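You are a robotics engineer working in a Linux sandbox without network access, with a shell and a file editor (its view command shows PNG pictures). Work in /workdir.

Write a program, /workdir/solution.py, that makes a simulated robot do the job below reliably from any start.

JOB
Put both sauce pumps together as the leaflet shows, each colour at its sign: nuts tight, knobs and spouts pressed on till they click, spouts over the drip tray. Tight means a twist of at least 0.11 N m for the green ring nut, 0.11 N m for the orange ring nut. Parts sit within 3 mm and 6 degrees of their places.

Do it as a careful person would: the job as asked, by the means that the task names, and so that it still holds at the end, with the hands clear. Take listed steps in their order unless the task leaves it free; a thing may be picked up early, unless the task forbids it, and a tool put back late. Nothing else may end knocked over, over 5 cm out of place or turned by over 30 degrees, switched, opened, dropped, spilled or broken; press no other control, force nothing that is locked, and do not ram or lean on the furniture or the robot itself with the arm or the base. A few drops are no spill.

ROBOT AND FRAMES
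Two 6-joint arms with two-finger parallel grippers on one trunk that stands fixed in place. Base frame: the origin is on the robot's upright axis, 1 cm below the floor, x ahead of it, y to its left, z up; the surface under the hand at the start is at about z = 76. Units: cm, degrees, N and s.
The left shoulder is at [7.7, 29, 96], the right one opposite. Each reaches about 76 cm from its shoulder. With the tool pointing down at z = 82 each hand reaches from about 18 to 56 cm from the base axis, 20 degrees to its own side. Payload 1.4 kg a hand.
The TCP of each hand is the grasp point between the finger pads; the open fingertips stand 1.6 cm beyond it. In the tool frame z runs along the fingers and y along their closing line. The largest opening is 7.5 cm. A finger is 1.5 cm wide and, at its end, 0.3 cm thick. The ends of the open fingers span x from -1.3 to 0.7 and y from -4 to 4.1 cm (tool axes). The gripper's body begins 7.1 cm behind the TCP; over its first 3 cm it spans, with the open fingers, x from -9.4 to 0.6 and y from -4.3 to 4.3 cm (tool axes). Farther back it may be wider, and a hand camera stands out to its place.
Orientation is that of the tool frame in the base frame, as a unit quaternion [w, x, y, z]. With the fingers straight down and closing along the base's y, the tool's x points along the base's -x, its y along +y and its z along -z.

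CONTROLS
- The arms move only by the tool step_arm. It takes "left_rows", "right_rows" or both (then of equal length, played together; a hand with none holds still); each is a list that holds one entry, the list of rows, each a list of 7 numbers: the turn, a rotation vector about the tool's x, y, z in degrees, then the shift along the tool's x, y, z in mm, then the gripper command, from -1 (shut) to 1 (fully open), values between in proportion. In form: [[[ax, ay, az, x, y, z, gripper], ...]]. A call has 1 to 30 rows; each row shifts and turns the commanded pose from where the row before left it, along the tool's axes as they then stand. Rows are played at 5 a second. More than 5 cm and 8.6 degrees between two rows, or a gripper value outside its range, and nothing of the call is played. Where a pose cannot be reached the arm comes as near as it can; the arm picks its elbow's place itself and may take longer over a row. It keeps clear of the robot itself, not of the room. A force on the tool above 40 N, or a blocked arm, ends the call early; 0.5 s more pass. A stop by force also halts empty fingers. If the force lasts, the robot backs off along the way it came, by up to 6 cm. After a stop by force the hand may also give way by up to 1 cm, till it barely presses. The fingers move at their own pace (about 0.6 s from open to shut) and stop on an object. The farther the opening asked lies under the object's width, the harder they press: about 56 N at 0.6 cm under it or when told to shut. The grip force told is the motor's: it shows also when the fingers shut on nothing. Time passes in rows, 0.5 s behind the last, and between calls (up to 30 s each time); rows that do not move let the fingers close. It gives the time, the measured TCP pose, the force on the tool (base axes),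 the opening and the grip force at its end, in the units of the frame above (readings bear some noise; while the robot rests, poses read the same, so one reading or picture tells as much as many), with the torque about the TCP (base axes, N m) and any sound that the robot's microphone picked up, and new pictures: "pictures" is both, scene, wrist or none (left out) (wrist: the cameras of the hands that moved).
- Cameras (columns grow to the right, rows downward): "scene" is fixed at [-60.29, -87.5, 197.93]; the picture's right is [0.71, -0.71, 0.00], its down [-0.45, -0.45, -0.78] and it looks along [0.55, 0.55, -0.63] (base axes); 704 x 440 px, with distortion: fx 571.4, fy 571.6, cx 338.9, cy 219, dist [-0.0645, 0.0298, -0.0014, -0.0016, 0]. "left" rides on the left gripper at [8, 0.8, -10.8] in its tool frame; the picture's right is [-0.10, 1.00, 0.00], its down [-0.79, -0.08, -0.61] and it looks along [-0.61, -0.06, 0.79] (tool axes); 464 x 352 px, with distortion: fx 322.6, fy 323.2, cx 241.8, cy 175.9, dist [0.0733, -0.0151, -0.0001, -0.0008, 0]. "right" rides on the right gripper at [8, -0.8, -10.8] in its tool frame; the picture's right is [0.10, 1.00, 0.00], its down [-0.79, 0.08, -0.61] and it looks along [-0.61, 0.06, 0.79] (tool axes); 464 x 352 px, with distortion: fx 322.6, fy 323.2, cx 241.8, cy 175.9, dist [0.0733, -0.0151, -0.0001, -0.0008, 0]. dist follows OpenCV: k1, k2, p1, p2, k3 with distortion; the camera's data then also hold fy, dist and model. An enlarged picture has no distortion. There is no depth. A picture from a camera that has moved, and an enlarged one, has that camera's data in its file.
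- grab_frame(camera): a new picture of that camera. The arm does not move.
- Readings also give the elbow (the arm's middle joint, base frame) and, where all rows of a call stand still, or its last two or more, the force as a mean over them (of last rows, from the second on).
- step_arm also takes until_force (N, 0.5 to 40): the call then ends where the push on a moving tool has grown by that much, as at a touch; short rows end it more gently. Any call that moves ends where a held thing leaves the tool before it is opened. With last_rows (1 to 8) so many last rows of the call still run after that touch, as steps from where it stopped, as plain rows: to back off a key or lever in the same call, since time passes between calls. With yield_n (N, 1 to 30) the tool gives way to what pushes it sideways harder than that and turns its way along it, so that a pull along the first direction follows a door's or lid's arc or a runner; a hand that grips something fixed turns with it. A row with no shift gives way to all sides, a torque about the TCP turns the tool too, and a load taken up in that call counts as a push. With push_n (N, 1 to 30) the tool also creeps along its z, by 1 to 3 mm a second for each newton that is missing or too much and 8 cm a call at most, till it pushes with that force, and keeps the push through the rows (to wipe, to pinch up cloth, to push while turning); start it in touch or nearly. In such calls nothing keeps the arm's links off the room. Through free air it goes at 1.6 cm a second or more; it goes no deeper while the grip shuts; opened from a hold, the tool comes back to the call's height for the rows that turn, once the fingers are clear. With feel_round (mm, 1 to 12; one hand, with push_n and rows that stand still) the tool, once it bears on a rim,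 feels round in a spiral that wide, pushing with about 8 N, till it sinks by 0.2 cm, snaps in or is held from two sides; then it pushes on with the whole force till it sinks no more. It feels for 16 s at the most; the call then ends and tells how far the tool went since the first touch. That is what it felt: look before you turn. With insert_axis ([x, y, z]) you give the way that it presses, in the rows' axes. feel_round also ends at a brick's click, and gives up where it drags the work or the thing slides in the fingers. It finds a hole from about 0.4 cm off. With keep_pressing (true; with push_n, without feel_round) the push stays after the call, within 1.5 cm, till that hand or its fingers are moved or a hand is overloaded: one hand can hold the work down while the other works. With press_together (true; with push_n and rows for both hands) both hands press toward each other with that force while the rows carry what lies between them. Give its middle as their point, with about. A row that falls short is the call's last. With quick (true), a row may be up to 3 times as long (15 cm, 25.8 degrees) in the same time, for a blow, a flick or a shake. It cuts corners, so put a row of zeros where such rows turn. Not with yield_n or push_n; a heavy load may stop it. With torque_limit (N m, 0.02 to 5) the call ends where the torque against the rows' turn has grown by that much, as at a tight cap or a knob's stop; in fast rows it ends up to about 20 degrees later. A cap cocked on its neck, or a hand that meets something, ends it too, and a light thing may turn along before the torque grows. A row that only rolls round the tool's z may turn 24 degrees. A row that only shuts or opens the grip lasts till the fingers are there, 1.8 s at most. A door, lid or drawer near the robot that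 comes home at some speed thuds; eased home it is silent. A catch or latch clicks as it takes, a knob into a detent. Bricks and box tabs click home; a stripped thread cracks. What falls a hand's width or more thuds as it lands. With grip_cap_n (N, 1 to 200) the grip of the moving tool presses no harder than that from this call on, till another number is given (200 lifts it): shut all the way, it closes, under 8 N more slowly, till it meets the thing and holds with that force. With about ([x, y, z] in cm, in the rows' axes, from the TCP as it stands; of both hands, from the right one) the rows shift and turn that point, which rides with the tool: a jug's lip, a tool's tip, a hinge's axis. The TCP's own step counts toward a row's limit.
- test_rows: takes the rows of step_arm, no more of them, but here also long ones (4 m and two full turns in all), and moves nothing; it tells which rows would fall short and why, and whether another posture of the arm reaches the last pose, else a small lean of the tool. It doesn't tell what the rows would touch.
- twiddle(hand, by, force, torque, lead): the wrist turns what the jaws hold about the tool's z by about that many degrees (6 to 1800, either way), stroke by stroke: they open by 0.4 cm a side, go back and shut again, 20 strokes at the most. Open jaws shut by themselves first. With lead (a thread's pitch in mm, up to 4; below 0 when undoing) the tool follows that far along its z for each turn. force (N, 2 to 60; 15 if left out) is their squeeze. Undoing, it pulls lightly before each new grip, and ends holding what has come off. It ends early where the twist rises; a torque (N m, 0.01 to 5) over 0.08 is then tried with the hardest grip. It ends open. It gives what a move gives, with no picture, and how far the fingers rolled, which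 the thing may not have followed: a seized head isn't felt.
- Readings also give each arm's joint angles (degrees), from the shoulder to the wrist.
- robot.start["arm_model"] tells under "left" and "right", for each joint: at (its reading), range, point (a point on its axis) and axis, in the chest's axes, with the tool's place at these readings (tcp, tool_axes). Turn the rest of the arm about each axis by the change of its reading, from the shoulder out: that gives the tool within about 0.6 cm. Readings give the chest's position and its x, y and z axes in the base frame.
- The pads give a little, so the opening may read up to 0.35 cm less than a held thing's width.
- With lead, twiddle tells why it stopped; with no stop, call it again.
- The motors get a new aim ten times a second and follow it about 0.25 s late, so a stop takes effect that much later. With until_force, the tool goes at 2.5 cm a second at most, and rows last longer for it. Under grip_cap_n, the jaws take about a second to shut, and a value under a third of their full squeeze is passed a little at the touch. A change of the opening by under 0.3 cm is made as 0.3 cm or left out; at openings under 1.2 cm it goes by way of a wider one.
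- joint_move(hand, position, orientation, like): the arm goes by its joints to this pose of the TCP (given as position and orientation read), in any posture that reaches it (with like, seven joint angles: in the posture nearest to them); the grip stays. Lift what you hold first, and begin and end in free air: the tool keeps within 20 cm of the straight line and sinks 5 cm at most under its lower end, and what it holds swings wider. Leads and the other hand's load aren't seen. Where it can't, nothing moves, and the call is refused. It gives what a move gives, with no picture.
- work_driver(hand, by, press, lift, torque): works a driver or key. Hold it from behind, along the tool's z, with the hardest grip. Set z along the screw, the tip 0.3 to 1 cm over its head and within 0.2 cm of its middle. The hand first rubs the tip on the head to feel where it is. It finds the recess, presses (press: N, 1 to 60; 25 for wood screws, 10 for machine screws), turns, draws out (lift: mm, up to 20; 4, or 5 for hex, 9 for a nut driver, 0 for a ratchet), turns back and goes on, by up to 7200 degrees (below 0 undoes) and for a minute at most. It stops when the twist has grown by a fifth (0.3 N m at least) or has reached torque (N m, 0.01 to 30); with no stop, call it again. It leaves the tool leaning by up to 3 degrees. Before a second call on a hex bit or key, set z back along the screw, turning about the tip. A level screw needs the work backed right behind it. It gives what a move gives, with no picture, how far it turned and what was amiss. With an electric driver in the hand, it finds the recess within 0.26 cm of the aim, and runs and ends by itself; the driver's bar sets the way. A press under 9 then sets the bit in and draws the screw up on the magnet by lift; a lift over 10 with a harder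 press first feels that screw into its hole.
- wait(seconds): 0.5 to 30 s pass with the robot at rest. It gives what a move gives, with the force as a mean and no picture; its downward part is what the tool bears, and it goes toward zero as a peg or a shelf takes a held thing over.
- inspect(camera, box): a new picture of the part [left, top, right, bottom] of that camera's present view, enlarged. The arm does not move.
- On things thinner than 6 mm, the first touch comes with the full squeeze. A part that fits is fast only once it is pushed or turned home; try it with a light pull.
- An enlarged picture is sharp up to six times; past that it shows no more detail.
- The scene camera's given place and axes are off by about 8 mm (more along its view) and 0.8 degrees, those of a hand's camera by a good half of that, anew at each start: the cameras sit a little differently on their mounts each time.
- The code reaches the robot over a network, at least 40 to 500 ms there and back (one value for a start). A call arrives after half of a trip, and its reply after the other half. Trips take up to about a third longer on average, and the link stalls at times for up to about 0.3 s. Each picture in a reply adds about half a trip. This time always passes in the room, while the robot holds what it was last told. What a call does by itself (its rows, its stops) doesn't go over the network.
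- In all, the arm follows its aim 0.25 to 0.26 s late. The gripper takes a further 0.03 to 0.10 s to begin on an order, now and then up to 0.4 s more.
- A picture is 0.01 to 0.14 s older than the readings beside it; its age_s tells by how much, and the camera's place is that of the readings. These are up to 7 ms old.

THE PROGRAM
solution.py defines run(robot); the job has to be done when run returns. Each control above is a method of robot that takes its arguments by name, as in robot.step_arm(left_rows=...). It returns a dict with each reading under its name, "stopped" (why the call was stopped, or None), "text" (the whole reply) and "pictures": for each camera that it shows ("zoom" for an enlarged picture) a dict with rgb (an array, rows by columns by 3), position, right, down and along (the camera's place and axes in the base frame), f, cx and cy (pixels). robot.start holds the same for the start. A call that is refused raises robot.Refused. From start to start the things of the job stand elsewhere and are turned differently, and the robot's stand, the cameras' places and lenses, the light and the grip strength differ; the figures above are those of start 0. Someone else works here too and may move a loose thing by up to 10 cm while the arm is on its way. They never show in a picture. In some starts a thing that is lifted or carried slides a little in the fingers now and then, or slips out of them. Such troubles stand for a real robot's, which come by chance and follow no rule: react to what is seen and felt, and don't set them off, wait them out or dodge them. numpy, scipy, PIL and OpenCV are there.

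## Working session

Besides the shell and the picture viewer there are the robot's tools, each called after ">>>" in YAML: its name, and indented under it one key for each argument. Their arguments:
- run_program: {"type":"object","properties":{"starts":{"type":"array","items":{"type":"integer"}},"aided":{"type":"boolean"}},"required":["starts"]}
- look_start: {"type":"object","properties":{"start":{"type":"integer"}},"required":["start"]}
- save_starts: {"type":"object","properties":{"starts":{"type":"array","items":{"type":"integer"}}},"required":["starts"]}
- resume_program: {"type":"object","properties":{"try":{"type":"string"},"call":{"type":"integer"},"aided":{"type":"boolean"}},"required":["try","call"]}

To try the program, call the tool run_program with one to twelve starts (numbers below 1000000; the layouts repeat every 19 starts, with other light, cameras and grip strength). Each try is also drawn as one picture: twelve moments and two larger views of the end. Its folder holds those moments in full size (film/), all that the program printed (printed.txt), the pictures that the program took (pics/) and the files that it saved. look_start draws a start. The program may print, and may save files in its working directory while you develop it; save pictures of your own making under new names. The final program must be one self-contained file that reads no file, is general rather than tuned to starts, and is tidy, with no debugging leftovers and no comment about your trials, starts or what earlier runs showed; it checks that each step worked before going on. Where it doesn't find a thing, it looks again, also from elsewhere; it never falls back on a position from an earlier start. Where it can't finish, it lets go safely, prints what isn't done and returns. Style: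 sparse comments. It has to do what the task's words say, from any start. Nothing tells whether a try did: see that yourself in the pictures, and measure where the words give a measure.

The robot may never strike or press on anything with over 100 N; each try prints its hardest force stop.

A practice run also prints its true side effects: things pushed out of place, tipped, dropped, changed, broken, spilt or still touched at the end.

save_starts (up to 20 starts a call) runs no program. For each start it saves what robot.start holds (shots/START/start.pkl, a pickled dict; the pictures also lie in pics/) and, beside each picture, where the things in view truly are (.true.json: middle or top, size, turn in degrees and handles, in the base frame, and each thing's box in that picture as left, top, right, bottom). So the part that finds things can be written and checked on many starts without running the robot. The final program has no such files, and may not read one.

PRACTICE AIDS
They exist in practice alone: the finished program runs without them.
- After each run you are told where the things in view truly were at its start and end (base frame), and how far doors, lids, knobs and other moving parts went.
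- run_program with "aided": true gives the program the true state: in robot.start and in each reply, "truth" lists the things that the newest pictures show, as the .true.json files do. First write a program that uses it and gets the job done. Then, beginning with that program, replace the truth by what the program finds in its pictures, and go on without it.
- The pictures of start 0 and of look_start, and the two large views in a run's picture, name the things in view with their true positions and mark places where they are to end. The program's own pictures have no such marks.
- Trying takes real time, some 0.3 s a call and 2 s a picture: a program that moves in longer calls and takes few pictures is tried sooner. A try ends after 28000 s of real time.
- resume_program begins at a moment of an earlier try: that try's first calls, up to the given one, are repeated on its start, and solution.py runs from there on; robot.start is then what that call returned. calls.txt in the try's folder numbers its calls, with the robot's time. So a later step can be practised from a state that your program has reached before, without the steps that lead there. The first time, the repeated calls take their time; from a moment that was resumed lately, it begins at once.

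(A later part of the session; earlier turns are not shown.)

```bash
cd /workdir && wc -l src/*.py && cat src/j_job.py
```

```text
   249 src/a_geometry.py
   204 src/b_shapes.py
    66 src/c_kin.py
    95 src/d_vision.py
   347 src/e_world.py
   254 src/f_arm.py
   167 src/g_parts.py
   233 src/h_scene.py
   119 src/i_plan.py
   431 src/j_job.py
  2165 total


# ---------------------------------------------------------------- the job

IN_GRIP = np.r_[0.06, 0.03, 0.06, np.radians([0.7, 1.0, 1.0])]
SLID = np.r_[0.4, 0.05, 0.4, np.radians([2, 6, 3.5])]
PITCH, TIGHT = 0.3, 0.295


@contextlib.contextmanager
def reported():
    try:
        yield
    except Exception as trouble:
        print(f"Trouble: {trouble}.")


class Job(Scene):
    def confirm(self, part):
        """Looks closely at a part that is about to be taken, and at its neighbours."""
        if part.hidden(part.arm.goal()):
            self.look(part.arm)
            return
        part.loosen(play(0.05, 0, 0, 0.5), pose(R=part.pose()[:3, :3].T))
        fit = self.sees(part.arm, part, 3.5)
        gone = [other for other in self.parts if other in fit.missing() and not (other.done or other.faint)] if fit else [part]
        if gone:
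            self.recall(gone[0])
            raise Trouble(f"the {gone[0].name} was not where it had been")

    def recall(self, part):
        """Finds a part anew; if it has not moved, it is merely hard to see from close by."""
        arm, tray, before, part.lost = part.pump.arm, part.pump.tray, part.pose(), True
        self.park(arm.partner)
        arm.opening = FULL_OPENING
        self.face(arm, apply(tray.pose(), (0, 0, 2)), distance=36)
        if self.unmoved(arm, tray) or part.parent is not tray:
            part.faint = self.seek(part) and norm(between(before, part.pose())) < 0.6
        else:
            part.lost = False
        return not part.lost

    def seize(self, part, plan):
        arm, grasp = plan.arm, plan.grasp
        part.arm, part.width, part.spare = arm, plan.width, plan.spare
        hover = part.points()[:, 2].max() - (part.pose() @ grasp @ PAD)[2, 3] + 1.8
        self.park(arm.partner)
        arm.opening = min(part.width + 2 * part.spare, FULL_OPENING)
        part.vain_grasps.append(part.pose() @ grasp)
        for swing in (0, 40, -40) if part.hidden(raised(part.pose() @ grasp, hover + 1.5)) else ():
            self.face(arm, part.points().mean(0), swing, 10, 20)
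            self.confirm(part)
            if not part.hidden(arm.goal()):
                break
        arm.travel(raised(part.pose() @ grasp, hover + 1.5))
        self.confirm(part)
        arm.opening = min(part.width + part.spare, FULL_OPENING)
        arm.settle(raised(part.pose() @ grasp, hover), part.spare / 8)
        self.confirm(part)
        if arm.reach(part.pose() @ grasp, 0.13 if isinstance(part.shape, Sphere) else 0.25) > 0.6:
            raise Trouble(f"the {arm.hand} hand met something at the {part.name}")
        arm.grip(0, part.kind.squeeze)
        part.faint = False
        if not part.gripped():
            part.higher += 0.12 if arm.width > part.width else -0.12
            raise Trouble(f"the {arm.hand} hand missed the {part.name}")
        part.vain_grasps.pop()
        part.origin, held = part.pose(), inv(arm.tool.pose()) @ part.pose()
        held = shift(y=-(held @ grasp @ PAD)[1, 3]) @ held
        part.put(arm.tool, held, IN_GRIP * (1 + 2 * lies(part.origin)), inv(held) @ PAD)

    def take(self, part, plan):
        arm, height = plan.arm, max(3.5, part.depth() + 1 - part.rise()) if part.miss() < 1.5 else 3.5
        self.seize(part, plan)
        part.pump.tray.loosen(play(0.06, 0, 0, 0.2))
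        if part.kind.wiggle and not lies(part.origin):
            self.twist_out(part)
        else:
            arm.move(raised(arm.goal(), height), 0.6)
        self.check_grip(part)

    def twist_out(self, part):
        """Turning to and fro keeps a stem from jamming in its holder and lifting that too."""
        arm, T, foot = part.arm, part.arm.tool.pose(), pose(part.pose()[:3, 3])
        holder = self.station if part.miss() < 1.5 else part.pump.tray
        at_rest = self.fit(arm.picture()).score(holder)
        angles = part.kind.wiggle * np.tile([0.5, 1, 0.5, 0, -0.5, -1, -0.5, 0], 12)
        for _ in range(3):
            arm.follow([raised(foot, 0.05 * i) @ turn(Z, angle) @ inv(foot) @ T for i, angle in enumerate(angles)], free=False)
            if self.fit(arm.picture()).score(holder) > at_rest / 2 - 0.05:
                return
            arm.move(raised(T, 0.5), 0.4, free=False)
        part.lose(part.origin)
        raise Trouble(f"the {part.name} does not come out of its holder")

    def check_grip(self, part):
        if not part.gripped():
            raise Trouble(f"the {part.name} is not in the {part.arm.hand} hand")

    def fetch(self, part):
        """Where no grasp serves, the part or one that crowds it is first put somewhere else."""
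        for _ in range(3):
            if plan := Planner(self, part).to_seat(part.pose()):
                part.spin = yaw_of(inv(part.seat()) @ plan.goal)
                self.take(part, plan)
                return
            gaps = {other: self.world.gap(part.points(), [other]) for other in self.parts if other.known() and not other.done}
            if not any(self.relocate(other) for other in sorted(gaps, key=lambda other: (other is not part, gaps[other])) if gaps[other] < 3):
                break
        raise Trouble(f"no way to take the {part.name}")

    def relocate(self, part):
        if plan := Planner(self, part).to_stopover():
            self.take(part, plan)
            self.put_down(part, plan.goal)
        return plan

    def put_down(self, part, T):
        arm = part.arm
        arm.travel(raised(T, 4) @ inv(part.T))
        self.world.accept(self.fit_held(part, [arm.picture()]))
        arm.settle(raised(T, 3) @ inv(part.T), 0.1, part.T[:3, 3])
        arm.move(raised(T, -0.3) @ inv(part.T), 0.3, free=False)
        self.check_grip(part)
        part.set_down(T)
        self.leave(part, part.points()[:, 2].max())

    def leave(self, part, top):
        arm = part.arm
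        arm.grip(max(part.width + 0.75 * part.spare, arm.opening))
        if tilt_of(arm.goal()) < 112:
            arm.move(arm.goal() @ shift(z=-2.5), 0.5)
        poses = [raised(arm.goal(), height) for height in np.linspace(top + 3 - (arm.goal() @ PAD)[2, 3], 0, 12)]
        arm.move(max(poses, key=lambda T: min(arm.margin(T), -2)), 0.6)

    def carrying(self, part, height):
        """The tool's pose that holds a part at some height on the way to its seat."""
        return part.on_way(height) @ inv(part.T)

    def bring(self, part, swing):
        """Carries a part to over its place, if it can be done at a height that clears all of the station."""
        arm = part.arm
        for _ in range(3):
            self.park(arm.partner)
            cloud, seat = arm.obstacles(), part.seat()[2, 3]
            top = max(apply(t.pose(), t.shape.cloud)[:, 2].max() for t in self.world.things() if t.rests_on(self.station))
            poses = [self.carrying(part, z - seat) for z in np.linspace(top + 1.5, part.mouth()[2] + 1.2, 6)]
            arm.travel(next((T for T in poses if arm.margin(T) > 4 and arm.room(T, cloud) > 1), poses[-1]))
            self.check_grip(part)
            self.stand_by(arm.partner, part.mouth(), swing)
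            if self.unmoved(arm.partner, self.station):
                return
        raise Trouble("the station does not stay in its place")

    def fit_held(self, part, pictures):
        """Allows for the part having sunk, swung or spun between the fingers."""
        slides = [PAD @ turn(Y, angle) @ inv(PAD) @ part.T @ shift(z=-sunk) for sunk in (0, 0.6) for angle in (0, -8, 8, -16, 16, -26, 26)]
        spins = [part.T @ turn(Z, angle) for angle in (-12, 12, -28, 28) if part.kind.period]
        return self.likeliest(part, slides + spins + [part.T @ shift(z=-1.2)], SLID, pictures, inv(part.T) @ PAD)

    def sight(self, part):
        """Both hands look closely at a part and the mouth that it is to enter."""
        self.check_grip(part)
        points = np.vstack([part.points(), part.mouth() + ring(2, -1.5, 4)])
        fit = self.fit_held(part, [arm.picture(points[points[:, 2] > part.mouth()[2] - 4]) for arm in self.arms])
        if fit.score(self.station) < 0.35:
            raise Trouble(f"the place of the {part.name} is not in sight")
        if fit.proof(part) < 0.22 and not isinstance(part.shape, Sphere):
            raise Trouble(f"the {part.name} is not to be seen in the hand")
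        self.world.accept(fit)
        return fit

    def jostled(self, pump):
        self.station.loosen(play(0.08, 0, 0, 0.4))
        for part in self.parts:
            if part.pump is pump and part.done:
                part.rattle()

    def work_in(self, part, goal):
        """Lowers a part, then presses lightly and rubs ever more widely, till it has sunk to a height over its seat."""
        part.arm.move(self.carrying(part, goal - 0.4), 0.3, free=False)
        for radius in (0, 0.2, 0.35, 0.5):
            if part.rise() < goal:
                break
            T = self.carrying(part, part.rise() - 0.6)
            part.arm.bear(T, (T @ part.T)[:3, 3], 1.8, radius, 6 * radius * bool(part.kind.period))
        return part.rise() < goal

    def lower(self, part):
        """Where the hand cannot follow it all the way in, a loose part slides the last bit by itself."""
        arm, kind, cloud = part.arm, part.kind, part.arm.obstacles()
        inside, last = part.depth() - kind.recess - 0.5, kind.release + 0.15
        while kind.fixing in ("rests", "sinks") and last < (inside + kind.release) / 2:
            T = self.carrying(part, last)
            if arm.margin(T) > -4 and arm.room(T, cloud, load=False) > 0:
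                break
            last += 0.2
        entered = all(self.work_in(part, goal) for goal in (inside, last) if goal >= last)
        return entered and (kind.fixing != "clicks" or lies(part.origin) or self.press(part))

    def insert(self, part):
        arm, accuracy = part.arm, part.kind.accuracy
        self.jostled(part.pump)
        self.sight(part)
        for _ in range(3):
            for _ in range(3):
                arm.settle(self.carrying(part, part.depth() + 0.5), accuracy, part.T[:3, 3])
                self.sight(part)
                if part.miss() < 1.3 * accuracy and part.skew() < 2:
                    break
            if self.lower(part):
                return
            part.loosen(IN_GRIP, inv(part.T) @ PAD)
            self.jostled(part.pump)
            self.sight(part)
            arm.move(self.carrying(part, part.depth() + 1), 0.5, free=False)
        raise Trouble(f"the {part.name} does not go in")

    def press(self, part):
        """Pushes a part down ever harder, till it clicks, and eases off."""
        arm, T = part.arm, self.carrying(part, 0)
        foot, clicks = (T @ part.T)[:3, 3], arm.clicks
        for force in range(6, 50, 2):
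            arm.bear(T, foot, force)
            part.fast = arm.clicks > clicks
            if part.fast or norm(arm.force) > 34:
                break
        arm.run([arm.tool.joints(T)] * 8, False, np.outer(np.linspace(1, 0, 8), arm.strain(T, foot, force)))
        return part.fast

    def stroke(self, nut):
        """The angles, in the order of tightening, through which the hand can swing round the nut."""
        arm = nut.arm
        cloud = arm.obstacles(nut.pump.parts.values())
        elbow = min(arm.tool.joints(nut.hand(0, 2))[2], STRETCHED) - np.radians(13)

        def free(angle):
            poses = [nut.hand(angle, rise) for rise in (0, 2)]
            reachable = all(arm.margin(T) > 4 and arm.tool.joints(T)[2] > elbow for T in poses)
            return reachable and all(arm.apart(T) > 20 and arm.room(T, cloud, 5.4) > 0.6 for T in poses)

        runs = [list(run) for good, run in itertools.groupby(range(120, -121, -8), free) if good]
        angles = max(runs, key=len, default=[])
        if len(angles) < 4:
            raise Trouble(f"no room to turn the {nut.name}")
        spare = max(0, len(angles) - 20) // 2
        return np.array(angles[spare:len(angles) - spare])

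    def swing(self, nut, angle, to_angle):
        nut.arm.grip(nut.width + 1.5)
        angles = np.linspace(angle, to_angle, abs(to_angle - angle) // 8 + 2)
        nut.arm.follow([nut.hand(a, nut.rise() + 1.3) for a in [*angles, to_angle, to_angle]], free=False)

    def regrip(self, nut, angle, to_angle):
        arm, rise = nut.arm, nut.rise()
        self.swing(nut, angle, to_angle)
        self.jostled(nut.pump)
        nut.put(nut.base(), nut.home @ shift(z=rise), play(0.04, 0.02, 0.5, 1))
        self.look(arm, apply(nut.seat(), ring(3, 0, 6)))
        lowest = apply(nut.grasp, finger_rims([0]))[:, 2].min()
        arm.reach(nut.hand(to_angle, nut.rise() + 0.6 - lowest), 0.3)
        arm.grip(0, 21 if nut.turned < 1500 else 26)
        self.check_grip(nut)

    def twist(self, nut, angles):
        """Turns the gripped nut through the angles, or till it resists; gives the angle reached and whether it did."""
        arm, rise = nut.arm, nut.rise()
        height = (inv(nut.seat()) @ arm.tool.pose() @ inv(nut.grasp))[2, 3]
        for some in np.array_split(angles[1:], len(angles) // 2 if rise < 0.2 else 1):
            sunk = PITCH * (angles[0] - some) / 360
            path = [nut.hand(a, height - 0.1 - down) for a, down in zip(some, sunk)]
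            arm.run([arm.tool.joints(T) for T in path], False, [arm.strain(T, nut.seat()[:3, 3], 2.5) for T in path])
            resists = arm.torque[2] > TIGHT
            if resists:
                break
        arm.move(nut.hand(some[-1] + 2 * resists, height - sunk[-1]), free=False)
        nut.T, nut.turned = nut.home @ shift(z=max(rise - 0.95 * sunk[-1], 0)), nut.turned + angles[0] - some[-1]
        return some[-1], resists

    def screw(self, nut):
        """Turns the nut down stroke by stroke, till it resists and does so again from a new grip.

        The grip is light enough to slip before the thread is strained."""
        arm, angle = nut.arm, 0
        self.park(arm.partner)
        angles = self.stroke(nut)
        if arm.opening:
            arm.opening = nut.width + 2
            arm.travel(nut.hand(0, nut.depth() + 1.5))
            self.look(arm)
            arm.move(nut.hand(0, nut.rise() + 1.3), 0.5)
        for _ in range(1800 // np.ptp(angles) + 2):
            self.regrip(nut, angle, angles[0])
            angle, resists = self.twist(nut, angles)
            if resists and nut.resisted and angles[0] - angle <= 48:
                self.swing(nut, angle, 0)
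                self.leave(nut, nut.mouth()[2])
                return
            nut.resisted = resists
        raise Trouble(f"the {nut.name} does not get tight")

    def sticks_out(self, part):
        picture = part.arm.picture(part.mouth() + ring(2, 1, 6), 2.5)
        for inside in (0.2, 1.4):
            part.put(part.base(), part.home @ shift(z=part.depth() - inside), play(0.1, 0.25, 3, 1))
            fit = self.fit(picture)
            if fit.proof(part) > 0.9 * SEEN:
                self.world.accept(fit)
                return True
        part.put(part.base(), part.home, play(*part.kind.loose))
        return False

    def check_sunk(self, part):
        """What has caught in the barrel's neck is rubbed free with the fingertips."""
        arm = part.arm
        for radius in (0.3, 0.45, 0.6, None):
            if not self.sticks_out(part):
                return
            if radius is None:
                raise Trouble(f"the {part.name} has not sunk into its barrel")
            above, top = arm.goal(), apply(part.pose(), part.height * Z)
            T = pose(top - apply(above, 1.6 * Z)) @ above
            arm.grip(1.5)
            arm.reach(raised(T, 0.3), 0.2)
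            arm.bear(raised(T, -0.3), top, 1.8, radius)
            arm.move(above, 0.6, free=False)
            arm.grip(part.width + part.spare)
            self.jostled(part.pump)

    def check_seat(self, part):
        """Looks whether a part sits in its place, or has stuck on the way in."""
        kind = part.kind
        stuck = [part.home @ shift(z=rise) for rise in np.arange(0, part.depth() + 0.3, 0.35)]
        stuck += [part.T @ turn(Z, angle) for angle in (0, -12, 12, -28, 28) if kind.period]
        for swing in (0, 30, -30, None):
            points = part.points()
            pictures = [arm.picture(points[points[:, 2] > points[:, 2].max() - 5], 2.5) for arm in self.arms]
            fit = self.likeliest(part, stuck, play(0.3, 0.2, 4, 5), pictures)
            if fit.proof(part) > GLIMPSED:
                break
            if swing is None:
                part.lost = not part.fast
                raise Trouble(f"the {part.name} is not to be seen in its place")
            self.park(part.arm.partner)
            self.face(part.arm, part.mouth(), swing, 20, 26)
        self.world.accept(fit)
        offset = inv(part.home) @ part.T
        askew = tilt_of(offset) > 4 + 2 * kind.loose[2] or kind.period and abs(yaw_of(offset)) > 4.5
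        if abs(offset[2, 3]) > 0.2 + 2.5 * kind.loose[1] or askew or kind.fixing == "clicks" and not part.fast:
            raise Trouble(f"the {part.name} is not properly in its place")

    def attempt(self, part, swing):
        sinks = part.kind.fixing == "sinks"
        if part.lost and not self.recall(part):
            if not (sinks and part.miss() < 0.8):
                raise Trouble(f"the {part.name} was not found")
            # it was lost right at the barrel's mouth and is nowhere outside
            self.face(part.arm, part.mouth(), 0, 15, 20, 1)
            return self.check_sunk(part)
        if not part.fast:
            if not part.held():
                self.fetch(part)
            self.bring(part, swing)
            self.insert(part)
            self.check_grip(part)
        if part.held():
            self.jostled(part.pump)
            part.settle_in()
        if part.kind.fixing == "screws":
            self.screw(part)
        if not part.arm.opening:
            self.leave(part, max(part.mouth()[2], part.points()[:, 2].max()))
        part.loosen(play(z=0.12))
        return self.check_sunk(part) if sinks else self.check_seat(part)

    def recover(self, keep=None):
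        """Takes stock after a mishap, lifts the hands clear and puts back what they are not to keep."""
        for part in filter(Part.held, self.parts):
            if part.fast:
                part.settle_in()
            elif not part.gripped():
                part.lose(part.pose())
        for arm in self.arms:
            if not arm.opening and not any(part.parent is arm.tool for part in self.parts):
                arm.grip(max(arm.width, 1.2) + 1.2)
            arm.rise_clear()
        for part in filter(Part.held, self.parts):
            if part is not keep:
                self.park(part.arm.partner)
                self.put_down(part, part.origin)

    def install(self, part):
        """After several failures, the grasp or the find itself is doubted."""
        for number, swing in enumerate((0, 0, -20, 15, -35, 0) * 2):
            with reported():
                doubtful = number == 6 and part.parent is self.world.table and part.miss() > 1.5
                if number:
                    self.recover(None if number == 6 else part)
                if doubtful:
                    self.seek(part, but=[part.pose()])
                self.attempt(part, swing)
                part.done = True
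            if part.done or part.vain_searches > 3:
                return

    def assemble(self):
        for _ in range(3):
            with reported():
                self.survey()
                break
        else:
            return
        for part in self.parts:
            self.install(part)
            if not (part.done or part.fast):
                return

    def withdraw(self):
        with reported():
            self.recover()
        for arm in 2 * sorted(self.arms, key=lambda arm: -abs(arm.goal()[1, 3] - self.station.pose()[1, 3])):
            with reported():
                self.park(arm)


def run(robot):
    job = Job(robot)
    job.assemble()
    job.withdraw()
    missing = [part.name for part in job.parts if not part.done]
    print(f"Not done: {', '.join(missing)}." if missing else "Both pumps are put together.")
```

```bash
cd /workdir && cat src/g_parts.py && cat dev/x_sunk.py && cat ed.py
```

```text
# ---------------------------------------------------------------- the parts

@dataclasses.dataclass
class Grip:
    """Where the finger pads can take a part."""
    z: float
    width: float
    x: float = 0.0
    every: int = 15        # degrees between the sides from which they can come
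    penalty: float = 0.0


@dataclasses.dataclass
class Kind:
    name: str
    shape: object
    spot: tuple            # where to look for it first on the left tray
    grips: list
    period: int            # degrees after which it looks the same; 0 if round
    mouth: tuple           # the part, and the point of it, that it meets first
    seat: tuple            # the part, and the point of it, where its foot ends up
    loose: tuple = (0.03, 0.03, 0.3, 1.5)    # its play in the seat
    recess: float = 0.0    # how far above its foot it meets the mouth
    release: float = 0.0   # height above the seat at which it is let go
    accuracy: float = 0.08
    squeeze: float = 30.0
    fixing: str = "rests"
    wobble: float = 0.3    # degrees by which it may lean as it stands
    wiggle: float = 0.0    # degrees by which it is twisted out of a snug holder


JAR_GRIPS = [Grip(6.6, 5.6, x, 180) for x in (-4.2, -2.5, 2.5, 4.2)]
LID_GRIPS = [Grip(1.5, 5.8, x, 180) for x in (-4, -2.4, -0.8, 0.8, 2.4, 4)] + [Grip(2.6, 2.36, SOCKET_X, penalty=25)]
BALL_GRIPS = [Grip(1.22, 1.6), Grip(1.38, 1.6, penalty=15), Grip(1.52, 1.6, penalty=30)]
KINDS = [
    Kind("jar", jar_shape, (12, -4.8), JAR_GRIPS, 180, ("pocket", 0, 4.6), ("pocket", 0, 0.85),
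         loose=(0.13, 0.03, 0.2, 1)),
    Kind("lid", lid_shape, (12, 5.7), LID_GRIPS, 360, ("jar", 0, 8.5), ("jar", 0, 7.78),
         loose=(0.12, 0.03, 0.2, 1)),
    Kind("barrel", barrel_shape, (0, -6.8), [Grip(9.4, 3.0)], 90, ("lid", HOLE_X, 1.5), ("lid", HOLE_X, -6.35)),
    Kind("ball", ball_shape, (-9, -7.3), BALL_GRIPS, 0, ("barrel", 0, 9.7), ("barrel", 0, 0.6),
         release=9.45, accuracy=0.15, squeeze=15, fixing="sinks"),
    Kind("spring", spring_shape, (-9, -1.8), [Grip(3.3, 2.2)], 0, ("barrel", 0, 9.7), ("barrel", 0, 2.3),
         release=5.5, squeeze=15, fixing="sinks"),
    Kind("piston", piston_shape, (0, 0), [Grip(6.6, 1.0)], 0, ("barrel", 0, 9.7), ("barrel", 0, 6.35),
         loose=(0.05, 0.1, 5, 1), release=0.2),
    Kind("nut", nut_shape, (-9, 9.7), [Grip(1.25, 3.95)], 0, ("piston", 0, 8.5), ("barrel", 0, 8.53),
         recess=1.3, release=0.95, fixing="screws"),
    Kind("collar", collar_shape, (-9, 3.7), [Grip(1.25, 2.2)], 0, ("piston", 0, 8.5), ("nut", 0, 1.7),
         loose=(0.07, 0.03, 0.3, 1), release=0.1),
    Kind("knob", knob_shape, (-3.5, 5.2), [Grip(1.3, 3.4)], 0, ("piston", 0, 8.5), ("piston", 0, 7.3),
         release=0.4, squeeze=55, fixing="clicks"),
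    Kind("spout", spout_shape, (2.5, 10.4), [Grip(4.4, 1.16, every=180)], 360, ("lid", SOCKET_X, 2.8), ("lid", SOCKET_X, 1.5),
         loose=(0.03, 0.03, 0.5, 3), release=0.4, squeeze=55, fixing="clicks", wobble=1.6, wiggle=14),
]

# how a part may lie or lean after a fall, and where it can be taken as it lies
FALLEN = {
    "barrel": ([turn(Y, 86.2), turn(Y, 17), turn(Y, 17) @ turn(Z, 45), turn(Y, 60)], [Grip(z, 3.0) for z in (9.3, 6, 4, 1.5)]),
    "spring": ([turn(Y, 90)], [Grip(3.1, 2.2), Grip(1.5, 2.2)]),
    "piston": ([turn(Y, tilt) for tilt in (95, 18, 42, 68)], [Grip(6.4, 1), Grip(7.7, 1, penalty=9), Grip(4.2, 1), Grip(0.7, 2.24)]),
    "collar": ([turn(Y, 90)], [Grip(1.1, 2.2)]),
    "spout": ([turn(X, 90), turn(X, -90)], [Grip(2.9, 1.16), Grip(3.6, 1.16)]),
}


class Part(Frame):
    def __init__(self, pump, kind):
        spot = shift(kind.spot[0], pump.arm.side * kind.spot[1])
        super().__init__(pump.arm.world, f"{pump.name} {kind.name}", pump.tray, spot, play(0.15, 0.02, kind.wobble, 1.5),
                         kind.shape(pump.colour))
        self.pump, self.kind, self.arm = pump, kind, pump.arm
        self.height, self.spin, self.home = self.shape.cloud[:, 2].max(), 0, shift(kind.seat[1], 0, kind.seat[2])
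        self.origin, self.grasp, self.width, self.spare, self.higher = self.pose(), np.eye(4), kind.grips[0].width, 1.6, 0.0
        self.lost, self.faint, self.fast, self.done = kind.name == "ball", False, False, False
        self.vain_searches, self.vain_grasps, self.turned, self.resisted = 0, [], 0, False
        falls, self.side_grips = FALLEN.get(kind.name, ((), ()))
        self.falls = [self.resting(R) for R in falls]

    def resting(self, R):
        points = apply(R, self.shape.cloud)
        return shift(*-(points.min(0) + points.max(0))[:2] / 2, -points[:, 2].min()) @ R

    def set_down(self, T):
        sigma = play(0.3, 0.3, 7, 5) if tilt_of(T) > 8 else play(0.3, 0.1, self.kind.wobble, 5)
        self.put(self.world.table, inv(self.world.table.T) @ T, sigma, pose(self.shape.cloud.mean(0), T[:3, :3].T))
        self.lost = False

    def doubt_depth(self, to_eye, share):
        """One view tells little of how high a fallen part lies, except that it is above the floor."""
        if tilt_of(self.pose()) > 8:
            sunk = (self.world.floor(self.points()[:, :2]) - self.points())[:, 2].max()
            self.T = pose(to_eye / to_eye[2] * np.clip(sunk, 0, 0.6)) @ self.T
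            self.loosen(share * play(0.12, 0.25, 4, 2), pose(self.shape.cloud.mean(0), self.pose()[:3, :3].T))

    def lose(self, T):
        self.set_down(T)
        self.lost = True

    def held(self):
        return self.parent is self.arm.tool

    def gripped(self):
        return -0.55 < self.arm.width - self.width < 0.17

    def depth(self):
        return self.mouth()[2] - self.seat()[2, 3]

    def points(self):
        return apply(self.pose(), self.shape.cloud)

    def hidden(self, T):
        others = [thing for thing in self.world.things() if thing is not self and not thing.rests_on(self.arm.tool)]
        points = self.points()
        return not self.arm.overlooks(T, points[points[:, 2] > points[:, 2].max() - 2].mean(0), others)

    def base(self):
        return self.pump.parts[self.kind.seat[0]]

    def seat(self):
        return self.base().pose() @ self.home

    def settle_in(self):
        """From now on the part belongs to its seat and no longer to the hand."""
        kind = self.kind
        rise = kind.release if kind.fixing in ("screws", "clicks") and not self.fast else 0
        askew = wrap(self.spin, kind.period) if kind.period else 0
        self.grasp, self.spin, self.fast = turn(Z, self.spin) @ inv(self.T), 0, self.fast or kind.fixing == "screws"
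        self.put(self.base(), self.home @ shift(z=rise) @ turn(Z, askew), play(*kind.loose))

    def hand(self, angle, rise):
        return self.seat() @ shift(z=rise) @ turn(Z, angle) @ self.grasp

    def rattle(self):
        self.T = nudged(self.home, 0.6 * between(self.home, self.T))
        self.world.fade(self.at, 0.6, 0.8 * play(*self.kind.loose))

    def rise(self):
        return apply(inv(self.seat()), self.pose()[:3, 3])[2]

    def on_way(self, height):
        """Straight over the mouth till it has entered, then toward the seat."""
        x, y, depth = apply(inv(self.seat()), self.mouth())
        share = np.clip(height / max(depth - self.kind.recess - 0.6, 0.3), 0, 1)
        return self.seat() @ shift(x * share, y * share, height) @ turn(Z, self.spin)

    def miss(self):
        return norm(self.pose()[:3, 3] - self.on_way(self.rise())[:3, 3])

    def skew(self):
        return abs(yaw_of(inv(self.on_way(0)) @ self.pose())) * bool(self.kind.period)

    def mouth(self):
        name, x, z = self.kind.mouth
        return apply(self.pump.parts[name].pose(), (x, 0, z))


class Pump:
    def __init__(self, name, colour, arm, layout, station):
        self.name, self.colour, self.arm = name, colour, arm
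        place = shift(-2.5, 22.5 * arm.side, 0.5)
        self.tray = Frame(arm.world, name + " tray", layout, place, play(2, 0.02, 0.05, 4), tray_shape(arm.side))
        self.tray.lost = True
        self.parts = {kind.name: Part(self, kind) for kind in KINDS}
        self.parts["pocket"] = Frame(arm.world, name + " pocket", station, shift(POCKET_X, POCKET_Y * arm.side), play())
def run(robot):
    try:
        sc=dev_job(robot); p=sc.parts[A]; arm=p.arm; arm.send([arm.command]); sc.sticks_out(p)
        def show(): arm.picture(p.points()); print('   T',tr('spring','green pump barrel')[:110])
        show()
        arm.reach(p.hand(0,p.rise()),0.2); arm.grip(0,15); show()
        T=arm.tool.pose(); foot=p.pose()[:3,3]
        for f,r,tw in ((0,0.001,20),(1.8,0.2,20),(1.8,0.35,20),(5,0.001,20),(12,0.001,20)):
            arm.bear(raised(T,-0.3),foot,f,r,tw); show()
            if arm.tool.pose()[2,3]<T[2,3]-0.45: break
        arm.move(raised(T,-0.5),free=False); arm.grip(3.4); show()
    except Exception: traceback.print_exc(file=sys.stdout)
# usage inside python: from ed import sub; sub('f_arm', old, new)
import glob
def path(n): 
    g=glob.glob(f'/workdir/src/{n}*.py') or glob.glob(f'/workdir/dev/{n}*.py'); assert len(g)==1,g; return g[0]
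def sub(n,old,new,count=1):
    p=path(n); s=open(p).read(); assert s.count(old)>=1 and (count!=1 or s.count(old)==1),(n,s.count(old),old[:60]); open(p,'w').write(s.replace(old,new))
def redo(n,name,new,cls=None):
    """replace a def (method or function) by name"""
    import ast
    p=path(n); s=open(p).read(); t=ast.parse(s); L=s.split('\n')
    scope=[c for c in t.body if isinstance(c,ast.ClassDef) and c.name==cls][0] if cls else t
    f=[x for x in ast.walk(scope) if isinstance(x,(ast.FunctionDef,ast.ClassDef)) and x.name==name]; assert len(f)==1,(name,len(f)); f=f[0]
    a=min([f.lineno]+[d.lineno for d in f.decorator_list])-1
    L[a:f.end_lineno+(0 if new.strip() else 1)]=new.strip('\n').split('\n') if new.strip() else []; open(p,'w').write('\n'.join(L))
```

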